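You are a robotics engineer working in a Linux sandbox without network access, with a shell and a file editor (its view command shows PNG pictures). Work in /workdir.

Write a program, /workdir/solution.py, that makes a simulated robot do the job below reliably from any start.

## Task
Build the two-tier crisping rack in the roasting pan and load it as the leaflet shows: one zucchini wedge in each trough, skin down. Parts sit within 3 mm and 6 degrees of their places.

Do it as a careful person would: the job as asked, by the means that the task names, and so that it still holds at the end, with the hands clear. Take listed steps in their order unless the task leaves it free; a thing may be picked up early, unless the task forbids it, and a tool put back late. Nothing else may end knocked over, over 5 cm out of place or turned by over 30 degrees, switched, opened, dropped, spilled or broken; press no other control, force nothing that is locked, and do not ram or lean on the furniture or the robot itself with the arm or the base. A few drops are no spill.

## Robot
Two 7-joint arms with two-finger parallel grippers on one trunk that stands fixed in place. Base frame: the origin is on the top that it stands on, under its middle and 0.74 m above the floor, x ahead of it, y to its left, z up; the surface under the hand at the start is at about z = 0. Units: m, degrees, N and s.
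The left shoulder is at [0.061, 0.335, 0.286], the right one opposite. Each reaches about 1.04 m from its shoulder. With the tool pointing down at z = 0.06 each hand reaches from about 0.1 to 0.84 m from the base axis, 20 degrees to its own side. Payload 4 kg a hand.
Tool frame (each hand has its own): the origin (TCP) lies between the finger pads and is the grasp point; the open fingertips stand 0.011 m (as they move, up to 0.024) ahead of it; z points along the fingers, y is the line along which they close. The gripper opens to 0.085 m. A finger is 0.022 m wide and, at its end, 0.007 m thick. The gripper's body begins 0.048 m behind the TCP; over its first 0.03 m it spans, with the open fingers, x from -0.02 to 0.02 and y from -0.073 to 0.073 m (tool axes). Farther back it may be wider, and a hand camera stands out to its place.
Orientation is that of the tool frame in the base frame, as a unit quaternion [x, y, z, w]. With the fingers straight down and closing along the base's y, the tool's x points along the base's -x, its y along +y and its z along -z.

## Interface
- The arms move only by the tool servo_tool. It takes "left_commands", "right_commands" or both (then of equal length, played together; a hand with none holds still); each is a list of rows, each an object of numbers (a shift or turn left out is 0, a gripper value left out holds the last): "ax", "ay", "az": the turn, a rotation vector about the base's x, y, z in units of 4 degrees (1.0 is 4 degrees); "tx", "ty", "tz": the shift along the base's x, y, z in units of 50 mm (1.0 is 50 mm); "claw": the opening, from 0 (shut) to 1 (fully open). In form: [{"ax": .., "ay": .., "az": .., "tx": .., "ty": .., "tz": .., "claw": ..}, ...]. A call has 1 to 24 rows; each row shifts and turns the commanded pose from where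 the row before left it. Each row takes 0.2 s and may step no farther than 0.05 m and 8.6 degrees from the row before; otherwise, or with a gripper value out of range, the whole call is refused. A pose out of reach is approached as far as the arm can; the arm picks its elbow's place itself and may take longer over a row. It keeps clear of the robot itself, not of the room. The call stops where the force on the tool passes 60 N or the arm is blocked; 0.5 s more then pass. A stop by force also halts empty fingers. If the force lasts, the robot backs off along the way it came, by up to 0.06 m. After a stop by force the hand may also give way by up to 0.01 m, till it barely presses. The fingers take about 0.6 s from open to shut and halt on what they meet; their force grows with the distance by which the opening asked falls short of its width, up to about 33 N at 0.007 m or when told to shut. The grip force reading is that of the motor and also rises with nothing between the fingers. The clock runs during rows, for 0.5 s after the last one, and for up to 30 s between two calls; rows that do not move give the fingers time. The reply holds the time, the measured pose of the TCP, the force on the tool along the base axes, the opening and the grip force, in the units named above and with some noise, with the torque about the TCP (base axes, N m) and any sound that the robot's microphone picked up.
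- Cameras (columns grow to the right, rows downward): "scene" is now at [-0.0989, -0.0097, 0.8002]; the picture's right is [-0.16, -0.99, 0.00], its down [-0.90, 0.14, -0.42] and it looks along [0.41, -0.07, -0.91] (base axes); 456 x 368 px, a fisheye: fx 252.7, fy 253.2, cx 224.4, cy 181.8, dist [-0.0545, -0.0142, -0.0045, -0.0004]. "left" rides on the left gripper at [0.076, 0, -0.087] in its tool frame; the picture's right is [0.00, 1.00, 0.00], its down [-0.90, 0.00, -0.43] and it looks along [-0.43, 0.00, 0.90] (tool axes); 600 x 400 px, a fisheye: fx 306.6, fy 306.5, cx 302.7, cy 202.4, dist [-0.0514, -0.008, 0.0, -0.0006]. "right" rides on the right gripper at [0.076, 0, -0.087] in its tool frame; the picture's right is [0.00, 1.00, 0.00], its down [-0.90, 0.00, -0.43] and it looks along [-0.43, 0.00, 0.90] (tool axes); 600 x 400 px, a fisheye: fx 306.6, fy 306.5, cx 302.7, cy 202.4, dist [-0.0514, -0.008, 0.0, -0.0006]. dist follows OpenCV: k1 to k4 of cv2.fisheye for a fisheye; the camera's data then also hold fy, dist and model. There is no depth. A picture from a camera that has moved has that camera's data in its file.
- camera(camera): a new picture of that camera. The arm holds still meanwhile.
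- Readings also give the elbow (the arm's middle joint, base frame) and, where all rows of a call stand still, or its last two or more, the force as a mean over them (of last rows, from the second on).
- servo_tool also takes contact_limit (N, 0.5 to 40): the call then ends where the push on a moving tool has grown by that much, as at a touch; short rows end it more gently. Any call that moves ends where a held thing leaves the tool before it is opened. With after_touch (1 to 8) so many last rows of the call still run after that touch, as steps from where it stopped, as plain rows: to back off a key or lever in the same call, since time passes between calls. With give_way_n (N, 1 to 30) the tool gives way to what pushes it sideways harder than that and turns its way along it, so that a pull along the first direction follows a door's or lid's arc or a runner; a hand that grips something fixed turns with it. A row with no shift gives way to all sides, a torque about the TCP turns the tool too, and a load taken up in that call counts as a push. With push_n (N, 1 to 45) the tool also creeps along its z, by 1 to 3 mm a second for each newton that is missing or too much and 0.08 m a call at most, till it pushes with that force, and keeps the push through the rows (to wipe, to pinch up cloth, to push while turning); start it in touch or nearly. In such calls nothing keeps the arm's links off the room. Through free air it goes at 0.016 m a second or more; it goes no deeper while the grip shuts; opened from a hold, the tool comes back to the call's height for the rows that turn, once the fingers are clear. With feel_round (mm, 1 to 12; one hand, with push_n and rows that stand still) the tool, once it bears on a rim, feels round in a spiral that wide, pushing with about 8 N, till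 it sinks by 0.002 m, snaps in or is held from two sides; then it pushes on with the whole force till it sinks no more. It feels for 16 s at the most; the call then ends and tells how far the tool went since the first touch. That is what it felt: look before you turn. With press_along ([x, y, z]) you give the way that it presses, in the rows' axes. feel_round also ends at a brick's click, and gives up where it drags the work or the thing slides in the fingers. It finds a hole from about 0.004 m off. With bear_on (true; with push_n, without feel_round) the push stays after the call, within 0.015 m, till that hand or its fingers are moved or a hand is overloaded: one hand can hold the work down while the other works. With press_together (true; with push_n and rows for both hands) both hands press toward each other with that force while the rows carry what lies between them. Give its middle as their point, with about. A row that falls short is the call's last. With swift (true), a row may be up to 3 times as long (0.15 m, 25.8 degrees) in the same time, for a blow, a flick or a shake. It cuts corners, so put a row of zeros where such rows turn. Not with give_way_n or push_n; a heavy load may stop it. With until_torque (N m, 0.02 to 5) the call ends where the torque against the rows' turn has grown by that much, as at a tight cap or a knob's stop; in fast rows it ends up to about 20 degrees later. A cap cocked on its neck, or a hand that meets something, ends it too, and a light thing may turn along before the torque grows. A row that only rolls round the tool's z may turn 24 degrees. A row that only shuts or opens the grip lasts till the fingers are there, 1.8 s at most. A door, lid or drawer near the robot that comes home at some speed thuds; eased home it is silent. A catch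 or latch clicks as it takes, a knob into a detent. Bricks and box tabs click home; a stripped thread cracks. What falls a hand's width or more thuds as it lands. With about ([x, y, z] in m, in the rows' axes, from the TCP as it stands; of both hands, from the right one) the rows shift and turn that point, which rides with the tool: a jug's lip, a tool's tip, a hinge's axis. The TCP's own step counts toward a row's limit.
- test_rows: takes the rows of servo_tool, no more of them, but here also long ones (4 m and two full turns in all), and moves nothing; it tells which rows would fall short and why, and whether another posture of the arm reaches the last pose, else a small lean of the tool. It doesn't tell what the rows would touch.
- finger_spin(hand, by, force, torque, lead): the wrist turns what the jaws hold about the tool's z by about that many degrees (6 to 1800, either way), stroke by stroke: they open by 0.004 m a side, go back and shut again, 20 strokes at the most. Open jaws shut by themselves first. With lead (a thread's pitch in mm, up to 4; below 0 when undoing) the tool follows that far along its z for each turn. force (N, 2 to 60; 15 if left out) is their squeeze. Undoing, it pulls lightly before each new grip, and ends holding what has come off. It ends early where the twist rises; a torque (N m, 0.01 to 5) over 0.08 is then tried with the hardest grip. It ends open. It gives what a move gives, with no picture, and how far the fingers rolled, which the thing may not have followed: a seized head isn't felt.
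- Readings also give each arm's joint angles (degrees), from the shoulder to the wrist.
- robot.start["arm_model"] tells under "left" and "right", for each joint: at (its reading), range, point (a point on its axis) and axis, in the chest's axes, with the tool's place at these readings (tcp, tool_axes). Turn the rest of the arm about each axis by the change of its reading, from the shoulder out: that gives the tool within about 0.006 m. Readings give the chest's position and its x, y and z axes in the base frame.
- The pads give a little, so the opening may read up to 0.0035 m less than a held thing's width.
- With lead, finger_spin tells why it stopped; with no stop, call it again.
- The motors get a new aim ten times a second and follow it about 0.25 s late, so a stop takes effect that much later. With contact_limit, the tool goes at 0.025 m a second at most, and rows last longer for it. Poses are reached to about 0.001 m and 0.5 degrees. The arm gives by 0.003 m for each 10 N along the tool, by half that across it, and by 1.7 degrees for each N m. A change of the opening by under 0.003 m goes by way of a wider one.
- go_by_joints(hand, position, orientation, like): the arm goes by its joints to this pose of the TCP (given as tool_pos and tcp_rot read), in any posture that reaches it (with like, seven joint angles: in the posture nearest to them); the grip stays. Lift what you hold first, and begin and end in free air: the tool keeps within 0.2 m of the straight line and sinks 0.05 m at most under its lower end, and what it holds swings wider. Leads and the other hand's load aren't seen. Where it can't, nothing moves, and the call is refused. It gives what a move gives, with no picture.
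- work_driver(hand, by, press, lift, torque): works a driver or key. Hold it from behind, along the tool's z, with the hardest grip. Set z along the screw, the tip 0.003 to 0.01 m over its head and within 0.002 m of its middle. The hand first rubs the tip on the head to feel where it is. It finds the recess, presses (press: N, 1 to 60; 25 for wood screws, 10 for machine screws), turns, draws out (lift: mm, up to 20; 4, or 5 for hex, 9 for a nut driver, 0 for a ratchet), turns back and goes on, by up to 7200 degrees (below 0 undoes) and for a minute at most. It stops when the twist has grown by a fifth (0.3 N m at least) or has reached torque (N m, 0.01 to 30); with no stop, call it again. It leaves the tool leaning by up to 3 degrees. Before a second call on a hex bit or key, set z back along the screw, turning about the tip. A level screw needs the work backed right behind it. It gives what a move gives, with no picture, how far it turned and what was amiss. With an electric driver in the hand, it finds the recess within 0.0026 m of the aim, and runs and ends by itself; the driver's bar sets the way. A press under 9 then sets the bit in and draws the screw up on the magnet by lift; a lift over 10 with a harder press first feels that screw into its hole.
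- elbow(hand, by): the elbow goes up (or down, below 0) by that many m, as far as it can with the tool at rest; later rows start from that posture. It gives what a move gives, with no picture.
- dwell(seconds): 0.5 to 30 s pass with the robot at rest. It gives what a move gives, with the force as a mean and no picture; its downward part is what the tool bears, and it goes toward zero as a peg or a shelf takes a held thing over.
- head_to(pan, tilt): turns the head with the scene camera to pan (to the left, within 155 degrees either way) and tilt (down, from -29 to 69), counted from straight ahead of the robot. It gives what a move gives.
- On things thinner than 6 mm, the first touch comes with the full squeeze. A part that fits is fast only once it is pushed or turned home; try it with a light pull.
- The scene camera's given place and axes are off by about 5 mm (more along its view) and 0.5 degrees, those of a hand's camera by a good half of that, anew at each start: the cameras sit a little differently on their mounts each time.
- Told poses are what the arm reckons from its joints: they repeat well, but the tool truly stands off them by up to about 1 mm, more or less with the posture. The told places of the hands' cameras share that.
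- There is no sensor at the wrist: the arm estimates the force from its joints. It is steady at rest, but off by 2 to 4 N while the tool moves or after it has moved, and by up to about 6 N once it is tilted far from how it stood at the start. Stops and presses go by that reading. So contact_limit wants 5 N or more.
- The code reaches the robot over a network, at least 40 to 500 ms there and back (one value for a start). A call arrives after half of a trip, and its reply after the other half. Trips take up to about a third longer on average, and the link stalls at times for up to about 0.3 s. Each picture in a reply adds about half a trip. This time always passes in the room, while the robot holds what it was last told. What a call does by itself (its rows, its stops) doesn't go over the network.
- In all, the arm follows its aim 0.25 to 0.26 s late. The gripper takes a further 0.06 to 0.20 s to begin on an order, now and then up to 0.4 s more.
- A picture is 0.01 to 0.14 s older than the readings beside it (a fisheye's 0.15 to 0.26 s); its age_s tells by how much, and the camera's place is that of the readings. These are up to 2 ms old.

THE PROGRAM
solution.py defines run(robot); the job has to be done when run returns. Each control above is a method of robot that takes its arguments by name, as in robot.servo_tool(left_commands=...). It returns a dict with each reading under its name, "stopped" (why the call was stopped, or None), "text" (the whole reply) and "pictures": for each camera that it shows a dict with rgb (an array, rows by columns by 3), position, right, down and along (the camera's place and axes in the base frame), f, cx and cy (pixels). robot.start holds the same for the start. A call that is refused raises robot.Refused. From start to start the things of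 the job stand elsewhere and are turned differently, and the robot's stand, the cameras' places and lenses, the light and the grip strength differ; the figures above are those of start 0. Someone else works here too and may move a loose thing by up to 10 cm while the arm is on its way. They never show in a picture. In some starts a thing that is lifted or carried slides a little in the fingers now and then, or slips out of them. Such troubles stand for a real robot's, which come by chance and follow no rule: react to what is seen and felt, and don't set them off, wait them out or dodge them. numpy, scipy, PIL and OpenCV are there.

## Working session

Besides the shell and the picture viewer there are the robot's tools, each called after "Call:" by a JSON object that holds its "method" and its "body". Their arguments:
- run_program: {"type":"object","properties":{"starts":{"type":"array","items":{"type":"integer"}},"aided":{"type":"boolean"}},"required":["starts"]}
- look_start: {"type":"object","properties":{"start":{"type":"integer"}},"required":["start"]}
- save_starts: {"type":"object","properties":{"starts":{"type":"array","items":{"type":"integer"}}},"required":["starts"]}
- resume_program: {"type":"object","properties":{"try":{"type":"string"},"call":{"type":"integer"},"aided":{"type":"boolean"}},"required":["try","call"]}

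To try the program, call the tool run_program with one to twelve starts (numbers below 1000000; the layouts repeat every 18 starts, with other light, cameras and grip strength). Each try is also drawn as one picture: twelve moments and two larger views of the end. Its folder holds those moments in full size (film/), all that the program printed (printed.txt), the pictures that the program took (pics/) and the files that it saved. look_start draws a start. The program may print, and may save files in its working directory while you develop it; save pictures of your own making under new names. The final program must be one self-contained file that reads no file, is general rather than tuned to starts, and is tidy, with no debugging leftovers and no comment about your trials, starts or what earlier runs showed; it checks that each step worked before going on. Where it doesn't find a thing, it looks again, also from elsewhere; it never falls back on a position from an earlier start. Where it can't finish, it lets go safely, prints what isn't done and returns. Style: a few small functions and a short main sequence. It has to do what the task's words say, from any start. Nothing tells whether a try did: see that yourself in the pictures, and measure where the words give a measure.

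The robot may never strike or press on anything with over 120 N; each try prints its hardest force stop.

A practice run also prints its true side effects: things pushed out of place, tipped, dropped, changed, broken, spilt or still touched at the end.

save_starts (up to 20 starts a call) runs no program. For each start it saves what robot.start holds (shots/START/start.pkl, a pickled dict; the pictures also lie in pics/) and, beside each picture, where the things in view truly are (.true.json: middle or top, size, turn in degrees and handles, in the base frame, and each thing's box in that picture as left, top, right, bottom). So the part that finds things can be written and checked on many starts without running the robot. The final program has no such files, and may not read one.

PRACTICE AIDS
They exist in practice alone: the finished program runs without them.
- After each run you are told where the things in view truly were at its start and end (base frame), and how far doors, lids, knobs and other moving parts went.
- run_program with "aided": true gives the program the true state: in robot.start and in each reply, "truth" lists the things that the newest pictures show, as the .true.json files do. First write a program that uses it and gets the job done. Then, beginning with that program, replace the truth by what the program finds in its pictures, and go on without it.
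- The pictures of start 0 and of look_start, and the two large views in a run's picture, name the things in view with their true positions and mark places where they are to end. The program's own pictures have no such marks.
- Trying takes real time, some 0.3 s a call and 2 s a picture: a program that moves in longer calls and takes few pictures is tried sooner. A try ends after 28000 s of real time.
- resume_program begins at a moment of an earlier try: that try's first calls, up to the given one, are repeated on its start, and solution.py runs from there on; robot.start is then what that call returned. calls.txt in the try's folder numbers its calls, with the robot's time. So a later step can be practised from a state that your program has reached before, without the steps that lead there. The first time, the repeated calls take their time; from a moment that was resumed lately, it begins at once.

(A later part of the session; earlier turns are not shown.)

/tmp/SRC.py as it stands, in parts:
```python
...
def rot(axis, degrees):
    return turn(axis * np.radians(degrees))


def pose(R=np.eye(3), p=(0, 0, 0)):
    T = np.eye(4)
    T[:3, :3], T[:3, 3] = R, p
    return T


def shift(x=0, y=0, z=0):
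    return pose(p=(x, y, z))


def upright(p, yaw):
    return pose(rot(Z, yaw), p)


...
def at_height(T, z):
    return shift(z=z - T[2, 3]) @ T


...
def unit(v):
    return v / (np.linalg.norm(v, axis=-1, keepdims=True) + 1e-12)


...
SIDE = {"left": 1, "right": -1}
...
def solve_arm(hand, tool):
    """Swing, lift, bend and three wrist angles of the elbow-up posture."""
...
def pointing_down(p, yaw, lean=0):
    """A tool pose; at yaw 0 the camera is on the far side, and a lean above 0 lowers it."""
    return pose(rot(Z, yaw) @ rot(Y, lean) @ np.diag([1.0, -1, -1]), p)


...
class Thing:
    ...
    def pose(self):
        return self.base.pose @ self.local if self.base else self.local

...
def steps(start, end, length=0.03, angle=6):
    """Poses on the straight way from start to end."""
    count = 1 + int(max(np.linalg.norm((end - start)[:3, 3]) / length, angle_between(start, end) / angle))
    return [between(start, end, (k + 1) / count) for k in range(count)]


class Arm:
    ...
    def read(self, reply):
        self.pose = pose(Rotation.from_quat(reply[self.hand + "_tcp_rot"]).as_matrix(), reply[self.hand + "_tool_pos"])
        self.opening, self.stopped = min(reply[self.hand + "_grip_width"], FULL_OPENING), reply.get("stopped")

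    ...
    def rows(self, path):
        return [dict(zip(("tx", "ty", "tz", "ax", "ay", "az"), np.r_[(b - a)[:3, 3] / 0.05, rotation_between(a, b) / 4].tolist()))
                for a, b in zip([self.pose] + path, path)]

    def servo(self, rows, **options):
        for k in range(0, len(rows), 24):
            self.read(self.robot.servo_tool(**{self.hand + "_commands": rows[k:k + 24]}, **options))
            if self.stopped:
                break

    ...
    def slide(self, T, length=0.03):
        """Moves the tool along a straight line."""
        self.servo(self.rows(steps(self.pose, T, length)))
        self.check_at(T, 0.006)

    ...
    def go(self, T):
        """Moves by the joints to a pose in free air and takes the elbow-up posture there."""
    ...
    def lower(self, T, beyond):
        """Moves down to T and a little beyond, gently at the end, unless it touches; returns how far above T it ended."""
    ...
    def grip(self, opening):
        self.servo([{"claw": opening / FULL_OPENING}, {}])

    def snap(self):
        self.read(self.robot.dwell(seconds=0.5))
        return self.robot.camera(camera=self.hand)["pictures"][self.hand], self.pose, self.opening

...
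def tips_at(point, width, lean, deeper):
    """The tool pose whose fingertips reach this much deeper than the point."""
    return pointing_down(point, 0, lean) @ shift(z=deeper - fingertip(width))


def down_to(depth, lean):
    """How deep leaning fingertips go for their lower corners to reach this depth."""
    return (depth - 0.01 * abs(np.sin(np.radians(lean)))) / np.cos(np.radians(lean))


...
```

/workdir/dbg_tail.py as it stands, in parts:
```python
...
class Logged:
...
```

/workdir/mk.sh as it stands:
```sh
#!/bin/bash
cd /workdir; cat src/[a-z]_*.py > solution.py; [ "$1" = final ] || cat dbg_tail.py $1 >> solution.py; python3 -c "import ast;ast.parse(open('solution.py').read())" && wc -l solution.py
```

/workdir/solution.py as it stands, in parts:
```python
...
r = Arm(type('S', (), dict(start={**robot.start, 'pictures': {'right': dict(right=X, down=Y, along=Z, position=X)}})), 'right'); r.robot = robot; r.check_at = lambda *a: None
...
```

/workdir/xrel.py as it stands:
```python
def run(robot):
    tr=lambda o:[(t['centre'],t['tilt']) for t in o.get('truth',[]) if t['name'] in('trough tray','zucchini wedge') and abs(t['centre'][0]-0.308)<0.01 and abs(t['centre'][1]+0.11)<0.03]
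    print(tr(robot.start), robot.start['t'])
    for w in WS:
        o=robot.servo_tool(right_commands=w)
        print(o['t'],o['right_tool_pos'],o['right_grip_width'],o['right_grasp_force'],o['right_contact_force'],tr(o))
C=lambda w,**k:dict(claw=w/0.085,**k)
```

```bash
cd /workdir; cat src/h_cell.py src/i_job.py; cat dbg_tail.py
```

```text
# ---------------------------------------------------------------- what is known of the mat

class Seat:
    """The place of one part, given in the frame of the part in another seat; the part comes in rolled by roll."""

    def __init__(self, model, name, base=None, offset=np.eye(4), roll=0):
        self.model, self.name, self.base, self.offset, self.roll = model, name, base, offset, roll
        self.part, self.corrections = None, 0

    @property
    def pose(self):
        return self.base.part.pose @ self.offset if self.base else self.offset

    def tool(self, grasp):
        """The tool's pose for setting down a part held with this grasp; fingertips stay just above a trough's flanks."""
        T = self.pose @ pose(rot(X, self.roll)) @ grasp
        if self.model is WEDGE and self.base:
            return shift(z=max(0, self.pose[2, 3] + TROUGH_DEPTH - lowest(moved(T, finger_balls(0.031))))) @ T
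        return T

    def above(self, T, height):
        """A pose moved back along the way in."""
        return shift(*rot(self.pose[:3, 0], self.roll) @ Z * height) @ T

    def error(self, part=None):
        """A part's pose in the frame of its place, which is turned the same way round."""
        return min((S @ inv(self.pose) @ (part or self.part).pose for S in symmetries(self.model)), key=lambda T: -T.trace())

    def misfit(self, part=None):
        """How far a part is off, as a share of the 3 mm and 6 degrees allowed."""
        off = self.error(part)
        return max(np.linalg.norm(off[:3, 3]) / 0.003, (tilt_of(off) if self.model is POST else angle_between(np.eye(4), off)) / 6)

    def take(self, part, T):
        part.put(T, self.base and self.base.part)
        self.part = part


def rack_stages(pan):
    """The seats in the order of the leaflet; wedges beside a tray's handle come in leaning away from it."""
    lower = Seat(TRAY, "lower tray", pan, shift(z=PAN_FLOOR))
    upper = Seat(TRAY, "upper tray", lower, shift(z=TRAY_HEIGHT + POST_BODY))
    posts = [Seat(POST, "post", lower, shift(x, y, TRAY_HEIGHT + POST_BODY / 2)) for x, y in SOCKETS]
    below, above = ([Seat(WEDGE, f"wedge on the {tray.name}", tray, shift(0, y, TROUGH_FLOOR), -5 * np.sign(y) * (abs(y) < 0.05))
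                     for y in TROUGHS] for tray in (lower, upper))
    return [[lower], below, posts, [upper], above]


LEAST_SHARE = {"tray": 0.33, "post": 0.45, "wedge": 0.4, "roasting pan": 0.3, "platter": 0.3}


class Cell:
    def __init__(self, robot):
        self.arms = [Arm(robot, hand) for hand in SIDE]
        robot.head_to(pan=0, tilt=68)
        self.right_edge, self.left_edge = find_mat(robot.camera(camera="scene")["pictures"]["scene"])
        root = Seat(PAN, "roasting pan")
        self.pan = root.part = Thing(PAN, np.eye(4))
        self.stages = rack_stages(root)
        self.seats = sum(self.stages, [])
        self.things, self.cloth, self.bare = [], np.zeros((0, 4)), np.zeros((0, 3))
        self.failed_picks, self.doubts, self.tours = [], [], 0

    def parking(self, arm):
        return pointing_down((0.27, np.clip(0.6 * SIDE[arm.hand], self.right_edge + 0.17, self.left_edge), 0.33), 0)

    def park(self, but=None):
        for arm in sorted(self.arms, key=lambda arm: -SIDE[arm.hand] * arm.pose[1, 3]):
            if arm is not but and not np.allclose(arm.pose, self.parking(arm), atol=0.02):
                arm.rise()
                arm.go(self.parking(arm))

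    def obstacles(self, arm, but):
        other, = [other for other in self.arms if other is not arm]
        parked = self.parking(other)
        return np.vstack([MAST, self.cloth, arm_base(other.hand), moved(parked, hand_balls(FULL_OPENING)),
                          arm_at(other.hand, solve_arm(other.hand, parked))[1]] +
                         [thing.balls() for thing in self.things if thing not in but])

    def loose(self):
        return [thing for thing in self.things if thing.model.name in GRIPS and not thing.base]

    def over_pan(self, part):
        return (abs(apply(inv(self.pan.pose), part.balls()[:, :3])[:, :2]) < (0.068, 0.137)).all(1).any()

    def next_seats(self):
        """The empty seats of the first stage that isn't complete."""
        return next(filter(None, ([seat for seat in stage if not seat.part] for stage in self.stages)), [])

    def top_seats(self):
        """The topmost tray's seat and the filled seats on it."""
        trays = [seat for seat in self.seats if seat.model is TRAY and seat.part][-1:]
        return trays + [seat for seat in self.seats if seat.part and seat.base in trays]

    def vacate(self, seat):
        for above in self.seats:
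            if above.base is seat and above.part:
                self.vacate(above)
        seat.part.put(seat.part.pose, None)
        seat.part = None

    def bare_spots(self, part):
        """Some seats on the bare mat with room for this part, nearest first."""
        roomy = self.bare[self.bare[:, 2] > 0.025, :2]
        others = np.vstack([thing.balls() for thing in self.things if thing is not part])
        ways = resting([0], 30) if part.model is not POST else [shift(z=0.037)] + resting([POST_RADIUS], 30, 180, pose(rot(Y, 90)))
        spots = (shift(*xy) @ way for xy in sorted(roomy[::13], key=lambda xy: np.hypot(*(xy - part.pose[:2, 3]))) for way in ways)
        return islice((Seat(part.model, "spare spot", None, T) for T in spots for balls in [moved(T, part.model.balls)]
                       if cdist(balls[:, :2], roomy).min(1).max() < 0.008 and clearance(balls, others) > 0.025), 60)

    def update(self, thing, views, freedom=None):
        """Fits a thing to these views, with its load and what is held masked; tells whether the last view shows it."""
        covers = [other for other in self.things if other is not thing and other.base and
                  (other.base in self.arms or thing in (other.base, other.base.base))]
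        model = SHADED_WEDGE if thing.model is WEDGE and thing.base in self.arms else thing.model
        T, thing.share = refine([view.without(covers) for view in views], model, thing.pose, freedom or model.freedom)
        if thing.share > LEAST_SHARE[model.name]:
            thing.put(T, thing.base)
        return thing.share > LEAST_SHARE[model.name]

    def tour(self):
        """Views of the whole mat from both hand cameras, from other places than the last time."""
        views, ys = [], np.linspace(self.right_edge + 0.2, self.left_edge - 0.2, 8 + self.tours % 3)
        self.tours += 1
        for arm in self.arms:
            self.park(but=arm)
            s = SIDE[arm.hand]
            own = sorted(ys[s * ys > -0.05], key=lambda y: -s * y)
            spots = [(0.26, y, 0.25) for y in own] + [(0.43, y - s * 0.07, 0.25) for y in own[::-1]]
            views += arm.tour([pointing_down(spot, -90 * s) for spot in spots])
        return views

    def merit(self, part):
        """How well a found part agrees with the pictures, less for an unlikely pose or where a closer look saw none."""
        doubts = sum(apart(part.pose, T) < 0.015 for T in self.doubts)
        return part.share - 0.1 * doubts - 0.15 * (part.model is WEDGE and tilt_of(part.pose) > 35)

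    def identify(self, views):
        """Finds the pan and all loose parts anew; seated parts stay with the pan."""
        area = [(0.03, self.right_edge + 0.02), (0.6, self.left_edge - 0.02)]
        pan, platter, leaflet = (find(views, model, area, resting([0], 3, span), 1)[0]
                                 for model, span in ((PAN, 180), (PLATTER, 180), (LEAFLET, 90)))
        if pan.share < LEAST_SHARE[PAN.name]:
            raise Trouble("the roasting pan was not found")
        self.pan.put(min((pan.pose @ S for S in symmetries(PAN)), key=partial(angle_between, self.pan.pose)), None)
        self.things = [self.pan, platter, leaflet] + [seat.part for seat in self.seats if seat.part]
        self.cloth, self.bare = find_cloth(views, area), patches(views, area, "blue", 10)
        for model in (TRAY, WEDGE, POST):
            for part in sorted(find_parts(views, model, area), key=self.merit, reverse=True):
                x, y, _ = apply(inv(leaflet.pose), part.pose[:3, 3])
                missing = sum(thing.model is model for thing in self.things) < sum(seat.model is model for seat in self.seats)
                printed = x > -0.005 and abs(y) < 0.23
                if missing and not printed and self.merit(part) > LEAST_SHARE[model.name] and not part.overlaps(self.things):
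                    self.things.append(part)

    def survey(self):
        """Looks over the whole mat; a part that lies close to an empty seat counts as seated."""
        self.identify(self.tour())
        for seat, part in product(self.seats, self.loose()):
            if seat.base.part and not seat.part and part.model is seat.model and seat.misfit(part) < 3.5:
                seat.take(part, part.pose)


# ---------------------------------------------------------------- moving one part

IN_HAND = {"tray": (0.003, 0.0005, 0.003, 1, 3, 0.4), "post": (0.003, 0.0005, 0.003, 1, 3, 0.01),
           "wedge": (0.003, 0.0005, 0.003, 2.5, 3, 0.4)}
SEATED = {"tray": (0.002, 0.002, 0.0007, 0.3, 0.3, 1), "post": (0.001, 0.001, 0.001, 2, 2, 0.01),
          "wedge": (0.003, 0.001, 0.0007, 5, 1, 2)}
CARRY_HEIGHT = 0.135
PLACE_HOVER = 0.04


def find_again(cell, part, views):
    if not cell.update(part, views):
        cell.doubts.append(part.pose)
        raise Trouble(f"the {part.model.name} is not where it was")


def approach(cell, arm, part, grip, aim):
    """Comes to hover over a part and measures it on the way; aim() tells where the tool is to go."""
    cell.park(but=arm)
    arm.rise()
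    arm.go(overhead(arm.hand, shift(z=grip.hover) @ aim() @ shift(z=-0.08), TRAVEL_HEIGHT))
    arm.grip(FULL_OPENING)
    views = [arm.look()]
    for thing in cell.things:
        reach = {PLATTER.name: 0.2, WEDGE.name: 0.11, POST.name: 0.11}.get(thing.model.name, 0)
        if thing is not part and not thing.base and apart(thing.pose, part.pose) < reach:
            cell.update(thing, views)
    find_again(cell, part, views)
    arm.grip(grip.opening)
    arm.slide(shift(z=grip.hover) @ aim())
    find_again(cell, part, views + [arm.look()])
    tool = aim()
    arm.slide(shift(z=grip.hover - 0.005) @ tool)
    return tool


def check_held(cell, arm, part, views=()):
    name = part.model.name
    if abs(arm.opening - GRIPS[name].width) > 0.003 or (views and not cell.update(part, views, IN_HAND[name])):
        raise Trouble(f"the {name} slipped in the fingers")


def pick_up(cell, move):
    """Takes the part, choosing the grip anew with each closer look; returns the move as it then stands."""
    arm, part, grip = move.arm, move.part, GRIPS[move.part.model.name]

    def aim():
        nonlocal move
        move = plan(cell, [arm], [part], [move.seat], move.turned @ move.grasp)
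        if not move.arm:
            raise Trouble(f"there is no room to take the {part.model.name}")
        return move.turned @ move.grasp

    tool = approach(cell, arm, part, grip, aim)
    cell.failed_picks.append(tool)
    if arm.lower(tool, 0.002) > 0.003:
        raise Trouble(f"the fingers landed on something beside the {part.model.name}")
    arm.grip(grip.squeeze)
    check_held(cell, arm, part)
    part.put(move.turned, arm)
    arm.taken = part, move.turned, arm.pose
    arm.rise(CARRY_HEIGHT + arm.pose[2, 3] - lowest(part.balls()))
    check_held(cell, arm, part)
    cell.failed_picks.pop()
    return move


def carry(arm, part, tool):
    """Brings a held part to high above the tool pose and a little behind it, where the camera sees past it."""
    height = CARRY_HEIGHT + tool[2, 3] - lowest(moved(tool @ part.local, part.model.balls))
    arm.rise(height)
    arm.sweep(overhead(arm.hand, tool @ shift(x=-0.04), height))


def set_down(cell, move):
    """Carries the part to its seat, measuring both on the way, and lets go once it is down."""
    arm, part, seat = move.arm, move.part, move.seat
    guide = seat.base and (cell.pan if seat.model is TRAY else seat.base.part)

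    def tool():
        return seat.tool(move.placed @ inv(part.local))

    def measure(views):
        check_held(cell, arm, part, views[-1:])
        if guide and not cell.update(guide, views):
            raise Trouble(f"the {guide.model.name} is not where it was")
        if effort(cell, arm, tool(), GRIPS[part.model.name].release, cell.obstacles(arm, [part]), 0.003) == np.inf:
            raise Trouble(f"the {part.model.name} has slid too far in the fingers")

    carry(arm, part, tool())
    views = [arm.look()]
    measure(views)
    for _ in range(3):
        arm.slide(seat.above(tool(), PLACE_HOVER))
        measure(views + [arm.look()])
        arm.slide(seat.above(tool(), PLACE_HOVER - 0.005))
        if arm.lower(tool(), 0 if part.model is WEDGE else 0.003) < 0.003:
            break
        arm.slide(seat.above(arm.pose, 0.02), 0.01)
    else:
        raise Trouble(f"the {part.model.name} would not go into its place")
    arm.grip(GRIPS[part.model.name].release)
    seat.take(part, seat.pose)
    arm.taken = None
    arm.slide(seat.above(arm.pose, 0.07), 0.012)


def check_seated(cell, seat, views):
    if not cell.update(seat.part, views, SEATED[seat.model.name]):
        cell.vacate(seat)
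        raise Trouble(f"the {seat.name} is not in its place")


def transfer(cell, move):
    move = pick_up(cell, move)
    set_down(cell, move)
    if move.seat.base:
        move.arm.grip(FULL_OPENING)
        views = [move.arm.look()]
        if move.seat.model is not TRAY:
            cell.update(move.seat.base.part, views)
        check_seated(cell, move.seat, views)


def push(cell, shove):
    """Slides a part where it lies, by its handle, astride its ridge or from behind."""
    arm, part, grip = shove.arm, shove.part, shove.grip
    tool = approach(cell, arm, part, grip, lambda: squared(part) @ shove.grasp)
    start = squared(part)
    if arm.lower(tool, 0.001) > 0.005:
        raise Trouble(f"the fingers landed on something beside the {part.model.name}")
    if arm.stopped:
        arm.slide(shift(z=0.0015) @ arm.pose)
    arm.grip(grip.squeeze)
    end = shift(z=arm.pose[2, 3] - tool[2, 3]) @ start @ shove.way @ shove.grasp
    arm.servo(arm.rows(steps(arm.pose, end, 0.002, 2)), contact_limit=10)
    arm.grip(grip.release)
    part.put(start @ shove.way, part.base)
    arm.slide(shift(z=0.07) @ arm.pose, 0.012)
    arm.grip(FULL_OPENING)
    find_again(cell, part, [arm.look()])


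def put_back(cell, arm, part, origin, tool):
    """Returns a held part to where it was taken from, the same way up if the hand has room for that."""
    if effort(cell, arm, origin @ inv(part.local), GRIPS[part.model.name].release, cell.obstacles(arm, [part]), 0.003) < np.inf:
        tool = origin @ inv(part.local)
    carry(arm, part, tool)
    arm.slide(shift(z=0.06) @ tool)
    arm.lower(tool, 0.003)


def let_go(cell):
    """Empties both hands and lifts them clear."""
    for arm in cell.arms:
        if arm.taken and arm.opening > GRIPS[arm.taken[0].model.name].squeeze + 0.0015:
            put_back(cell, arm, *arm.taken)
        arm.grip(min(arm.opening + 0.006, FULL_OPENING))
        arm.taken, cell.things = None, [thing for thing in cell.things if thing.base is not arm]
        arm.rise()


# ---------------------------------------------------------------- the job

MOST_SETBACKS, MOST_MOVES, MOST_CORRECTIONS = 12, 36, 3
GOOD_FIT = 0.6


def inspect(cell):
    """Measures the pan, the topmost tray and its load from above."""
    seats = cell.top_seats()
    ways = [[seats[0].pose @ pointing_down((0, y, 0.16), yaw) for y in (-0.05, 0.05)] for yaw in (0, 180)]
    _, arm, tools = cheapest((sum(effort(cell, arm, T, FULL_OPENING, cell.obstacles(arm, [])) for T in tools) +
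                              apart(arm.pose, tools[0]), arm, tools) for arm in cell.arms for tools in ways)
    cell.park(but=arm)
    arm.rise()
    arm.grip(FULL_OPENING)
    arm.go(overhead(arm.hand, tools[0], TRAVEL_HEIGHT))
    views = []
    for T in tools:
        arm.slide(T)
        views.append(arm.look())
    find_again(cell, cell.pan, views)
    for seat in seats:
        check_seated(cell, seat, sorted(views, key=lambda view: -apart(view.camera, seat.pose)))


def straighten(cell):
    """Corrects the seated parts that are in view till all sit well; one that can't be shoved is to be set anew."""
    while cell.top_seats():
        inspect(cell)
        poor = [seat for seat in cell.top_seats() if seat.misfit() > GOOD_FIT and seat.corrections < MOST_CORRECTIONS]
        if not poor:
            return
        seat = poor[0]
        seat.corrections += 1
        shove = plan_correction(cell, seat)
        if shove.cost < np.inf:
            push(cell, shove)
        elif not any(above.part for above in cell.seats if above.base is seat) and seat.model is not WEDGE:
            return cell.vacate(seat)


def build(cell):
    cell.survey()
    straighten(cell)
    for _ in range(MOST_MOVES):
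        seats = cell.next_seats()
        if not seats:
            return
        step = plan_next(cell, seats)
        if step.cost == np.inf:
            raise Trouble(f"no {seats[0].model.name} can be taken")
        (push if isinstance(step, Shove) else transfer)(cell, step)
        if all(seat.part for seat in seats):
            straighten(cell)
    raise Trouble("the rack is taking too many moves")


def attempt(step, cell):
    try:
        step(cell)
    except Trouble as trouble:
        print(f"Setback: {trouble}.")
        return False
    return True


def report(cell):
    undone = [f"a {seat.name} is {'out of place' if seat.part else 'missing'}" for seat in cell.seats
              if not seat.part or seat.misfit() > 1]
    print("Not done: " + "; ".join(undone) + "." if undone else "The rack is built and loaded.")


def run(robot):
    cell = Cell(robot)
    for _ in range(MOST_SETBACKS):
        if attempt(build, cell):
            break
        attempt(let_go, cell)
    attempt(Cell.park, cell)
    report(cell)


# ======== development only
import pickle as _pk, time as _tm, traceback as _tb
_R = None
_N = open('notes.txt', 'w')
def note(*a):
    print('%3d %5.0f' % (_R._n, _R.t), *a, file=_N, flush=True)
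class Logged:
    def __init__(s, r):
        s._r = r; s.start = r.start; s.Refused = r.Refused; s._f = open('log.pkl', 'wb'); s._n = 0; s.t = 0; s.truth = []; s._dump('start', {}, r.start)
    def _dump(s, n, kw, o):
        if isinstance(o, dict):
            s.t = o.get('t', s.t)
            if n == 'camera': s.truth = o.get('truth', [])
            o = dict(o); o['pictures'] = {c: {**p, 'rgb': cv2.imencode('.png', p['rgb'])[1]} for c, p in o.get('pictures', {}).items()}
        _pk.dump((n, kw, o), s._f); s._f.flush()
    def __getattr__(s, n):
        def f(**kw):
            s._n += 1
            try: o = getattr(s._r, n)(**kw)
            except s.Refused as e:
                s._dump(n, kw, str(e)); note('REFUSED', n, str(e)[:90]); raise
            s._dump(n, kw, o); s.latest = o
            if o.get('stopped') and 'contact_limit' not in kw: note('STOP', n, o['stopped'])
            for h in SIDE:
                if h + '_elbow' in o and n in ('servo_tool', 'go_by_joints') and (h + '_commands' in kw or kw.get('hand') == h):
                    T = pose(Rotation.from_quat(o[h + '_tcp_rot']).as_matrix(), o[h + '_tool_pos'])
                    d = np.linalg.norm(arm_at(h, solve_arm(h, T))[1][7, :3] - o[h + '_elbow'])
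                    if d > 0.08 and abs(d - s.__dict__.get('_d', 0)) > 0.04: note('elbow off %.2f' % d, h, n, o[h + '_elbow']); s._d = d
            return o
        return f
_TN = {'tray': ('trough tray', 0.024), 'post': ('rack post', 0), 'wedge': ('zucchini wedge', 0.0145), 'roasting pan': ('roasting pan', 0.012)}
def _vs(thing):
    if thing.model.name not in _TN: return ''
    name, c = _TN[thing.model.name]; p = apply(thing.pose, Z * c)
    ts = [t for t in _R.truth if t['name'] == name]
    if not ts: return ''
    t = min(ts, key=lambda t: np.linalg.norm(p - t['centre']))
    return 'err %s tilt %.0f/%s' % (((p - t['centre']) * 1000).round(1).tolist(), tilt_of(thing.pose), t['tilt'])
def _wrap(owner, name, after):
    g = globals() if owner is None else None
    f = g[name] if g else getattr(owner, name)
    def w(*a, **k):
        r = f(*a, **k); after(r, *a, **k); return r
    if g: g[name] = w
    else: setattr(owner, name, w)
_U = open('fits.pkl', 'wb')
def _update(cell, thing, views, freedom=None, _f=Cell.update):
    before = thing.pose; r = _f(cell, thing, views, freedom)
    d = inv(before) @ thing.pose
    note('  fit', thing.model.name, 'held' if thing.base in cell.arms else '', len(views), '%.2f' % thing.share, 'OK' if r else 'NO', (d[:3, 3] * 1000).round(1).tolist(), rotation_between(np.eye(4), d).round(1).tolist(), _vs(thing))
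    _pk.dump(dict(n=_R._n, name=thing.model.name, before=before, after=thing.pose, share=thing.share, ok=r, held=thing.base in cell.arms, freedom=freedom, views=[(v.n, v.camera, v.gain, v.tool, v.opening) for v in views],
                  things=[(t.model.name, t.pose, bool(t.base)) for t in cell.things]), _U); _U.flush()
    return r
Cell.update = _update
def _snap(arm, _f=Arm.snap):
    p, T, w = _f(arm); p['n'] = _R._n; return p, T, w
Arm.snap = _snap
def _view(r, arm, picture, tool, opening): r.n, r.gain, r.tool, r.opening = picture['n'], arm.gain, tool, opening
_wrap(Arm, 'view', _view)
_wrap(Arm, 'lower', lambda r, arm, T, b: note('  lower gap %.1f' % (r * 1000), 'touch' if arm.stopped else '', 'xy', ((arm.pose - T)[:2, 3] * 1000).round(1).tolist(), _R.latest[arm.hand + '_contact_force']))
_wrap(Arm, 'grip', lambda r, arm, w: w < 0.034 and note('  grip %.3f -> %.4f' % (w, arm.opening), _R.latest[arm.hand + '_grasp_force']))
def _ident(r, cell, views, *a):
    note('found', ' '.join('%s%s%.2f' % (t.model.name[:2], 'L' if tilt_of(t.pose) > 35 else '', t.share) for t in cell.things))
    _pk.dump(dict(n=_R._n, name='survey', views=[(v.n, v.camera, v.gain, v.tool, v.opening) for v in views], edges=(cell.right_edge, cell.left_edge), things=[(t.model.name, t.pose, bool(t.base)) for t in cell.things]), _U); _U.flush()
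_wrap(Cell, 'identify', _ident)
def _pick(cell, move, _f=pick_up):
    T = move.turned @ move.grasp
    note('PICK', move.part.model.name, move.arm.hand, 'cost %.1f' % move.cost, move.part.pose[:3, 3].round(3).tolist(), 'yaw %.0f lean %.0f off %.0f' % (yaw_of(T), tilt_of(move.grasp), apply(move.grasp, Z * 0.023)[0] * 1000), '->', move.seat.name, move.seat.offset[:2, 3].tolist()); return _f(cell, move)
pick_up = _pick
def _push(cell, s, _f=push):
    note('SHOVE', s.part.model.name, s.arm.hand, 'seated' if s.part.base else 'loose', 'open %.3f' % s.grip.opening, s.part.pose[:3, 3].round(3).tolist(), (s.way[:3, 3] * 1000).round(1).tolist(), round(yaw_of(s.way))); return _f(cell, s)
push = _push
def _seated(cell, seat, views, _f=check_seated):
    _f(cell, seat, views)
    note('SEATED' if len(views) == 1 else ' insp', seat.name, 'misfit %.2f' % seat.misfit(), (seat.error()[:3, 3] * 1000).round(1).tolist(), rotation_between(np.eye(4), seat.error()).round(1).tolist())
check_seated = _seated
def _back(*a, _f=put_back): note('PUTBACK'); return _f(*a)
put_back = _back
def _init(s, m): note('TROUBLE', m); Exception.__init__(s, m)
Trouble.__init__ = _init
def run(robot, _f=run):
    global _R
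    _R = Logged(robot)
    _f(_R)
    note('END')
```

```bash
cd /workdir; cat x4.py; echo ------; cat x5.py; ls runs/013_start0 runs/020_start5; cat runs/020_start5/printed.txt | head -30
```

```text
def run(robot):
    global _R
    _R = robot = Logged(robot)
    arm = Arm(robot, 'left'); arm.gain = 1.0
    def truth(name): return [t for t in robot.latest['truth'] if t['name'] == name]
    def state(tag):
        if not truth('orange t-shirt'): arm.snap()
        s = (truth('orange t-shirt') + [dict(centre=c * 0, top_z=0)])[0]; w = min(truth('zucchini wedge'), key=lambda t: np.linalg.norm(arm.pose[:3, 3] - t['centre']))
        print(tag, 'shirt', ((np.array(s['centre']) - c) * 1000).round().astype(int).tolist(), 'top', s['top_z'], 'wedge', w['centre'], w['tilt'], arm.opening, arm.stopped and arm.stopped[:40])
    arm.go(pointing_down((0.35, 0.45, 0.33), 90)); arm.snap()
    if not truth('orange t-shirt'): arm.go(pointing_down((0.35, 0.75, 0.33), 90)); arm.snap()
    c = np.array(truth('orange t-shirt')[0]['centre']); arm.check_at = lambda *a: None
    arm.go(pointing_down((0.35, c[1] - 0.1, 0.25), 90)); arm.snap()
    w = min(truth('zucchini wedge'), key=lambda t: np.linalg.norm(c - t['centre']))
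    a = rot(Z, w['yaw'] + 90) @ X
    a *= np.sign(a @ (np.array(w['centre']) - c))
    yaw = np.degrees(np.arctan2(-a[1], -a[0]))
    tool = upright(np.array(w['centre']) + 0.03 * a - Z * 0.0165, yaw) @ tips_at((0, 0, 0), 0.031, 0, 0)
    arm.go(shift(z=0.15) @ tool); arm.grip(0.036); arm.slide(shift(z=0.05) @ tool); arm.lower(tool, 0.002); arm.grip(0.0262)
    state('gripped')
    T = arm.pose
    for V in VARIANT:
        if V == 'slow':
            arm.slide(shift(z=0.012) @ T, 0.004); state('up')
            for k in (0.025, 0.05, 0.075): arm.slide(shift(*(a * k + Z * 0.012)) @ T, 0.004); state('pull %.3f' % k)
        if V == 'swift':
            arm.slide(shift(z=0.014) @ T, 0.004); state('up')
            arm.servo(arm.rows([shift(*(a * 0.07 + Z * 0.02)) @ T]) + [{}], swift=True); state('pull')
        if V == 'tilt':
            end = np.array(w['centre']) - 0.05 * a; ax = np.cross(a, Z)
            P = shift(*end) @ pose(rot(ax, 25)) @ shift(*-end) @ T; b = rot(ax, 25) @ a
            arm.servo(arm.rows(steps(T, P, 0.006, 3))); state('tilted')
            for k in (0.025, 0.05, 0.075): arm.slide(shift(*(b * k)) @ P, 0.004); state('pull %.3f' % k)
    arm.snap()
    arm.rise(0.16); arm.snap(); state('lifted')
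------


def run(robot):
    global _R
    _R = robot = Logged(robot)
    class S: start = {**robot.start, 'pictures': {'left': dict(right=X, down=Y, along=Z, position=X)}}
    arm = Arm(S, 'left'); arm.robot = robot; arm.gain = 1.0; arm.check_at = lambda *a: None
    robot.head_to(pan=62, tilt=50)
    ims = []; c = []
    def state(tag):
        p, _, _ = arm.snap(); t1 = robot.latest['truth']
        sc = robot.camera(camera='scene'); tr = t1 + sc['truth']
        s = [t for t in tr if 'shirt' in t['name']]; w = min([t for t in tr if 'wedge' in t['name']], key=lambda t: np.linalg.norm(arm.pose[:3, 3] - t['centre']))
        if s and not c: c.append(np.array(s[0]['centre']))
        print(tag, s and ((np.array(s[0]['centre']) - c[0]) * 1000).round().astype(int).tolist(), s and s[0]['top_z'], 'wedge', w['centre'], w['tilt'], arm.opening, arm.stopped and arm.stopped[:40])
        im = cv2.resize(p['rgb'][:, 100:500], (300, 300)); cv2.putText(im, tag, (5, 15), 0, 0.5, (255, 255, 0), 1); ims.append(im)
        cv2.imwrite('strip.png', np.vstack([np.hstack((ims + [im * 0] * 4)[k:k + 4]) for k in range(0, len(ims), 4)])[..., ::-1])
    T = arm.pose; a = -unit(T[:3, 0] * [1, 1, 0]); side = np.cross(a, Z); end = T[:3, 3] - 0.08 * a - 0.012 * Z
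    def about(p, axis, deg): return shift(*p) @ pose(rot(axis, deg)) @ shift(*-p)
    def to(P, l=0.006, g=3): arm.servo(arm.rows(steps(arm.pose, P, l, g)))
    def swift(path): arm.servo(arm.rows(path), swift=True)
    state('gripped')
    exec(PLAN, {**globals(), **locals()})
runs/013_start0:
calls.txt
film
film.png
fits.pkl
log.pkl
notes.txt
pics
printed.txt
solution.py

runs/020_start5:
calls.txt
film
film.png
fits.pkl
log.pkl
notes.txt
pics
printed.txt
solution.py
gripped shirt [-1, -1, 0] top 0.11 wedge [0.301, 0.455, 0.025] 7 0.0304 None
up shirt [-1, 1, 2] top 0.113 wedge [0.301, 0.455, 0.037] 7 0.0304 None
pull 0.025 shirt [-279, -536, -32] top 0 wedge [0.306, 0.43, 0.036] 8 0.0304 None
pull 0.050 shirt [-279, -536, -32] top 0 wedge [0.312, 0.406, 0.037] 8 0.0304 None
pull 0.075 shirt [-279, -536, -32] top 0 wedge [0.317, 0.382, 0.037] 8 0.0304 None
lifted shirt [-279, -536, -32] top 0 wedge [0.316, 0.381, 0.154] 8 0.0304 None
```

```bash
cd /workdir; cat > x6.py <<'EOF'

def run(robot):
    global _R
    _R = robot = Logged(robot)
    arm = Arm(robot, 'left'); arm.gain = 1.0
    rt = Arm(robot, 'right'); rt.gain = 1.0
    arm.check_at = rt.check_at = lambda *a: None
    def truth(name): return [t for t in robot.latest['truth'] if t['name'] == name]
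    arm.go(pointing_down((0.35, 0.45, 0.33), 90)); arm.snap()
    if not truth('orange t-shirt'): arm.go(pointing_down((0.35, 0.75, 0.33), 90)); arm.snap()
    c = np.array(truth('orange t-shirt')[0]['centre'])
    arm.go(pointing_down((0.35, c[1] - 0.1, 0.25), 90)); arm.snap()
    w = min(truth('zucchini wedge'), key=lambda t: np.linalg.norm(c - t['centre']))
    a = rot(Z, w['yaw'] + 90) @ X
    a *= np.sign(a @ (np.array(w['centre']) - c))
    yaw = np.degrees(np.arctan2(-a[1], -a[0]))
    print('wedge', w, 'a', a, 'shirt', c)
    base = np.array(w['centre']) - Z * 0.0165
    tool = upright(base + 0.028 * a, yaw) @ tips_at((0, 0, 0), 0.031, -25, down_to(0, -25))
    print(tool.round(3), solve_arm('right', tool))
    pin = upright(base - 0.062 * a, yaw + 180) @ tips_at((0, 0, 0), 0, -10, 0)
    print(pin.round(3), solve_arm('left', pin))
    arm.go(shift(z=0.2) @ pin); arm.grip(0); arm.snap()
    rt.go(pointing_down((0.35, 0.1, 0.25), 45)); rt.go(shift(0, -0.06, 0.12) @ tool); rt.grip(0.036); rt.snap(); rt.slide(shift(z=0.05) @ tool); rt.lower(tool, 0.002); rt.grip(0.0262)
    print('right', rt.opening, (rt.pose - tool)[:3, 3].round(4))
    arm.slide(shift(z=0.07) @ pin); arm.lower(pin, 0.02)
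    print('pin z', (arm.pose - pin)[:3, 3].round(4), robot.latest['left_contact_force'])
    rt.snap()
EOF
./mk.sh x6.py
```

```text
1425 solution.py
```

Call:
{"method": "run_program", "body": {"starts": [5], "aided": true}}

```text
start 5: the program ran to its end; ended at 58 s after 23 calls; force stops 0; side effects: ck wedge0 is still touched; kid tee is still touched; picture: runs/023_start5/film.png
truly, at the start (base frame, m): roasting pan middle [0.319, -0.021, 0.012], turned -94.0 degrees; trough tray middle [0.28, -0.35, 0.036], turned -90.0 degrees; zucchini wedge middle [0.302, 0.454, 0.025], turned 12.0 degrees; zucchini wedge middle [0.477, 0.406, 0.023], turned -69.0 degrees; zucchini wedge middle [0.2, 0.42, 0.015], turned 81.0 degrees; zucchini wedge middle [0.119, 0.125, 0.015], turned -139.0 degrees; trough tray middle [0.418, -0.35, 0.036], turned -90.0 degrees; zucchini wedge middle [0.326, 0.364, 0.028], turned -85.0 degrees; zucchini wedge middle [0.386, 0.321, 0.028], turned -87.0 degrees; zucchini wedge middle [0.387, 0.272, 0.028], turned -80.0 degrees; zucchini wedge middle [0.396, 0.218, 0.028], turned -85.0 degrees; rack post middle [0.11, -0.471, 0.037], turned 38.0 degrees; rack post middle [0.432, -0.157, 0.037], turned -148.0 degrees; rack post middle [0.151, -0.118, 0.037], turned 72.0 degrees; rack post middle [0.11, -0.419, 0.037], turned -33.0 degrees; leaflet middle [0.61, -0.025, 0.133], turned -90.0 degrees
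truly, at the end (base frame, m): roasting pan middle [0.319, -0.021, 0.012], turned -94.0 degrees; trough tray middle [0.28, -0.35, 0.036], turned -90.0 degrees; zucchini wedge middle [0.302, 0.455, 0.024], turned 13.0 degrees; zucchini wedge middle [0.477, 0.406, 0.023], turned -69.0 degrees; zucchini wedge middle [0.2, 0.42, 0.015], turned 81.0 degrees; zucchini wedge middle [0.119, 0.125, 0.015], turned -139.0 degrees; trough tray middle [0.418, -0.35, 0.036], turned -90.0 degrees; zucchini wedge middle [0.326, 0.364, 0.028], turned -85.0 degrees; zucchini wedge middle [0.386, 0.321, 0.028], turned -87.0 degrees; zucchini wedge middle [0.387, 0.272, 0.028], turned -80.0 degrees; zucchini wedge middle [0.396, 0.218, 0.028], turned -85.0 degrees; rack post middle [0.151, -0.118, 0.037], turned 72.0 degrees; orange t-shirt middle [0.279, 0.535, 0.028], its own corners (two of the hem, then the upper outer ends) [[0.36, 0.539, 0.001], [0.287, 0.533, 0.001], [0.233, 0.634, 0.001], [0.338, 0.458, 0.001]], the middle of its top edge [0.198, 0.56, 0.003], 21% lying open; draining platter middle [0.326, 0.29, 0.008], turned -83.0 degrees; horseradish pot middle [0.24, 0.81, 0.021], turned -90.0 degrees; carrier cover middle [0.375, 0.83, 0.053], turned -90.0 degrees
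wedge {'name': 'zucchini wedge', 'centre': [0.302, 0.454, 0.025], 'size': [0.031, 0.1, 0.029], 'yaw': 12.0, 'tilt': 7, 'foot_top_z': [0.005, 0.045]} a [ 0.20791169 -0.9781476  -0.        ] shirt [0.279 0.536 0.032]
[[-0.188  0.978 -0.088  0.31 ]
 [ 0.887  0.208  0.413  0.415]
 [ 0.423  0.    -0.906  0.034]
 [ 0.     0.     0.     1.   ]] [ 65.78213473  67.95142569  46.33971067  20.00687679  46.8741514
 -47.55139357]
[[ 0.205 -0.978  0.036  0.288]
 [-0.963 -0.208 -0.17   0.519]
 [ 0.174  0.    -0.985  0.032]
 [ 0.     0.     0.     1.   ]] [ 48.03039303  33.38541377 129.3973815  -19.8467541   24.43315812
 144.6401468 ]
right 0.0304 [ 0.0008  0.0005 -0.0019]
pin z [-0.0002 -0.0003  0.0389] [0.6, 0.0, 0.1]
```

```bash
cd /workdir; cat runs/023_start5/notes.txt; tail -8 runs/023_start5/calls.txt | cut -c1-200; ls runs/023_start5/pics runs/023_start5/film; python3 -c "
import cv2,glob,numpy as np
f=sorted(glob.glob('runs/023_start5/pics/*right.png'))[-2:]
g=sorted(glob.glob('runs/023_start5/film/*'))
print(f,g)
a=[cv2.imread(x) for x in f]
cv2.imwrite('v/a.png',np.hstack(a))"
```

```text
  8    28   grip 0.000 -> 0.0000 22.8
 18    51   lower gap -1.8  xy [0.9, 0.5] [0.2, 0.9, -1.3]
 19    52   grip 0.026 -> 0.0304 10.6
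 21    56   lower gap 38.9 touch xy [-0.2, -0.3] [0.6, 0.0, 0.1]
16 46.6 s servo_tool
17 49.0 s servo_tool
18 51.1 s servo_tool
19 52.4 s servo_tool
20 54.2 s servo_tool
21 56.5 s servo_tool
22 57.7 s dwell
23 57.8 s camera
runs/023_start5/film:
00_0s.png
01_11s.png
02_11s.png
03_27s.png
04_38s.png
05_38s.png
06_44s.png
07_44s.png
08_49s.png
09_54s.png
10_54s.png
11_58s.png

runs/023_start5/pics:
000_left.json
000_left.png
000_right.json
000_right.png
000_scene.json
000_scene.png
004_left.json
004_left.png
007_left.json
007_left.png
012_left.json
012_left.png
019_right.json
019_right.png
029_right.json
029_right.png
['runs/023_start5/pics/019_right.png', 'runs/023_start5/pics/029_right.png'] ['runs/023_start5/film/00_0s.png', 'runs/023_start5/film/01_11s.png', 'runs/023_start5/film/02_11s.png', 'runs/023_start5/film/03_27s.png', 'runs/023_start5/film/04_38s.png', 'runs/023_start5/film/05_38s.png', 'runs/023_start5/film/06_44s.png', 'runs/023_start5/film/07_44s.png', 'runs/023_start5/film/08_49s.png', 'runs/023_start5/film/09_54s.png', 'runs/023_start5/film/10_54s.png', 'runs/023_start5/film/11_58s.png']
```

View /workdir/v/a.png

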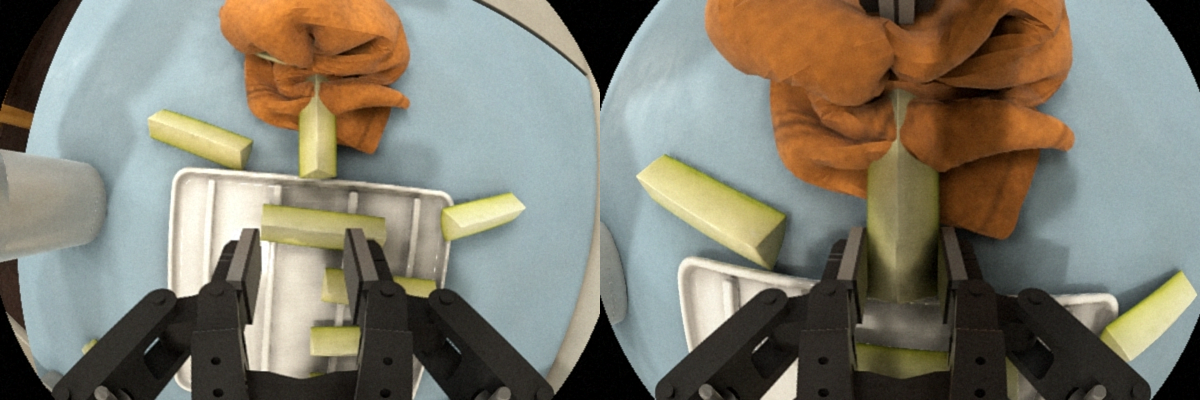

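```bash
cd /workdir; cat > x7.py <<'EOF'

def run(robot):
    global _R
    _R = robot = Logged(robot)
    class S: start = {**robot.start, 'pictures': {h: dict(right=X, down=Y, along=Z, position=X) for h in SIDE}}
    arm, rt = Arm(S, 'left'), Arm(S, 'right')
    for k in (arm, rt): k.robot = robot; k.gain = 1.0; k.check_at = lambda *a: None
    ims = []
    def state(tag):
        p, _, _ = rt.snap(); tr = robot.latest['truth']; r = robot.dwell(seconds=0.5); arm.read(r)
        s = [t for t in tr if 'shirt' in t['name']]; w = min([t for t in tr if 'wedge' in t['name']], key=lambda t: np.linalg.norm(rt.pose[:3, 3] - t['centre']))
        print(tag, s and s[0]['centre'], 'wedge', w['centre'], w['tilt'], rt.opening, 'L', arm.pose[:3, 3].round(3), r['left_contact_force'], 'R', rt.pose[:3, 3].round(3), r['right_contact_force'])
        im = cv2.resize(p['rgb'][:, 100:500], (300, 300)); cv2.putText(im, tag, (5, 15), 0, 0.5, (255, 255, 0), 1); ims.append(im)
        cv2.imwrite('strip.png', np.vstack([np.hstack((ims + [im * 0] * 4)[k:k + 4]) for k in range(0, len(ims), 4)])[..., ::-1])
    T = rt.pose; a = -unit(T[:3, 0] * [1, 1, 0])
    def to(k, P, l=0.006, g=3, **o): k.servo(k.rows(steps(k.pose, P, l, g)), **o); k.stopped and print('stopped', k.stopped)
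    exec(PLAN, {**globals(), **locals()})
PLAN = '''
to(arm, at_height(arm.pose, 0.04), 0.004, contact_limit=15); state('down')
arm.servo([{}] * 12, push_n=15, bear_on=True); state('pressed')
to(rt, shift(z=0.005) @ T, 0.003)
for k in (0.015, 0.03, 0.05, 0.08):
    to(rt, shift(*(a * k + Z * (0.005 + k * 0.4))) @ T, 0.003); state('pull %.3f' % k)
to(arm, shift(z=0.12) @ arm.pose); state('up')
'''
EOF
./mk.sh x7.py
```

```text
1422 solution.py
```

Call:
{"method": "resume_program", "body": {"try": "023_start5", "call": 22, "aided": true}}

```text
start 5: the program ran to its end; ended at 97 s after 29 calls; force stops 0; side effects: ck wedge0 is still touched; picture: runs/024_start5/film.png
truly, at the start (base frame, m): roasting pan middle [0.319, -0.021, 0.012], turned -94.0 degrees; trough tray middle [0.28, -0.35, 0.036], turned -90.0 degrees; zucchini wedge middle [0.302, 0.454, 0.025], turned 12.0 degrees; zucchini wedge middle [0.477, 0.406, 0.023], turned -69.0 degrees; zucchini wedge middle [0.2, 0.42, 0.015], turned 81.0 degrees; zucchini wedge middle [0.119, 0.125, 0.015], turned -139.0 degrees; trough tray middle [0.418, -0.35, 0.036], turned -90.0 degrees; zucchini wedge middle [0.326, 0.364, 0.028], turned -85.0 degrees; zucchini wedge middle [0.386, 0.321, 0.028], turned -87.0 degrees; zucchini wedge middle [0.387, 0.272, 0.028], turned -80.0 degrees; zucchini wedge middle [0.396, 0.218, 0.028], turned -85.0 degrees; rack post middle [0.11, -0.471, 0.037], turned 38.0 degrees; rack post middle [0.432, -0.157, 0.037], turned -148.0 degrees; rack post middle [0.151, -0.118, 0.037], turned 72.0 degrees; rack post middle [0.11, -0.419, 0.037], turned -33.0 degrees; leaflet middle [0.61, -0.025, 0.133], turned -90.0 degrees
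truly, at the end (base frame, m): roasting pan middle [0.319, -0.021, 0.012], turned -94.0 degrees; trough tray middle [0.28, -0.35, 0.036], turned -90.0 degrees; zucchini wedge middle [0.318, 0.377, 0.065], turned 12.0 degrees; zucchini wedge middle [0.478, 0.401, 0.023], turned -64.0 degrees; zucchini wedge middle [0.2, 0.42, 0.015], turned 81.0 degrees; zucchini wedge middle [0.119, 0.125, 0.015], turned -139.0 degrees; trough tray middle [0.418, -0.35, 0.036], turned -90.0 degrees; zucchini wedge middle [0.325, 0.347, 0.028], turned -78.0 degrees; zucchini wedge middle [0.387, 0.31, 0.028], turned -85.0 degrees; zucchini wedge middle [0.389, 0.26, 0.028], turned -78.0 degrees; zucchini wedge middle [0.4, 0.207, 0.028], turned -83.0 degrees; rack post middle [0.11, -0.471, 0.037], turned 38.0 degrees; rack post middle [0.432, -0.157, 0.037], turned -148.0 degrees; rack post middle [0.151, -0.118, 0.037], turned 72.0 degrees; rack post middle [0.11, -0.419, 0.037], turned -33.0 degrees; draining platter middle [0.328, 0.276, 0.008], turned -81.0 degrees
stopped stopped in row 4 (left hand): the force on the tool changed by as much as was asked (hand on the other arm); the commanded pose now lies on the row's line, as far along as the tool got
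down [0.279, 0.535, 0.027] wedge [0.303, 0.455, 0.024] 7 0.0304 L [0.288 0.519 0.068] [0.8, -0.8, 0.8] R [0.311 0.415 0.03 ] [0.5, 2.0, -0.9]
pressed [0.28, 0.534, 0.027] wedge [0.303, 0.454, 0.023] 7 0.0304 L [0.289 0.518 0.065] [-1.2, 0.7, 14.4] R [0.312 0.414 0.029] [2.4, -0.3, -0.6]
pull 0.015 [0.278, 0.532, 0.027] wedge [0.3, 0.438, 0.024] 7 0.0304 L [0.288 0.514 0.065] [-3.1, -8.2, 15.9] R [0.308 0.398 0.029] [1.7, 12.2, -7.2]
pull 0.030 [0.281, 0.526, 0.031] wedge [0.315, 0.43, 0.072] 1 0.0304 L [0.289 0.515 0.045] [-1.1, -0.1, 2.5] R [0.323 0.39  0.073] [0.3, 2.4, -2.5]
pull 0.050 [0.28, 0.52, 0.025] wedge [0.325, 0.351, 0.028] 0 0.0304 L [0.289 0.515 0.045] [-1.0, 0.1, 2.1] R [0.322 0.366 0.056] [-0.3, 2.0, -1.6]
pull 0.080 [0.281, 0.511, 0.028] wedge [0.318, 0.377, 0.065] 4 0.0304 L [0.289 0.515 0.045] [-0.3, -0.2, 1.3] R [0.326 0.337 0.068] [0.7, 1.9, -1.6]
up [] wedge [0.318, 0.377, 0.065] 4 0.0304 L [0.289 0.515 0.165] [-0.8, -0.4, -0.2] R [0.326 0.337 0.068] [0.4, 1.3, -1.9]
```

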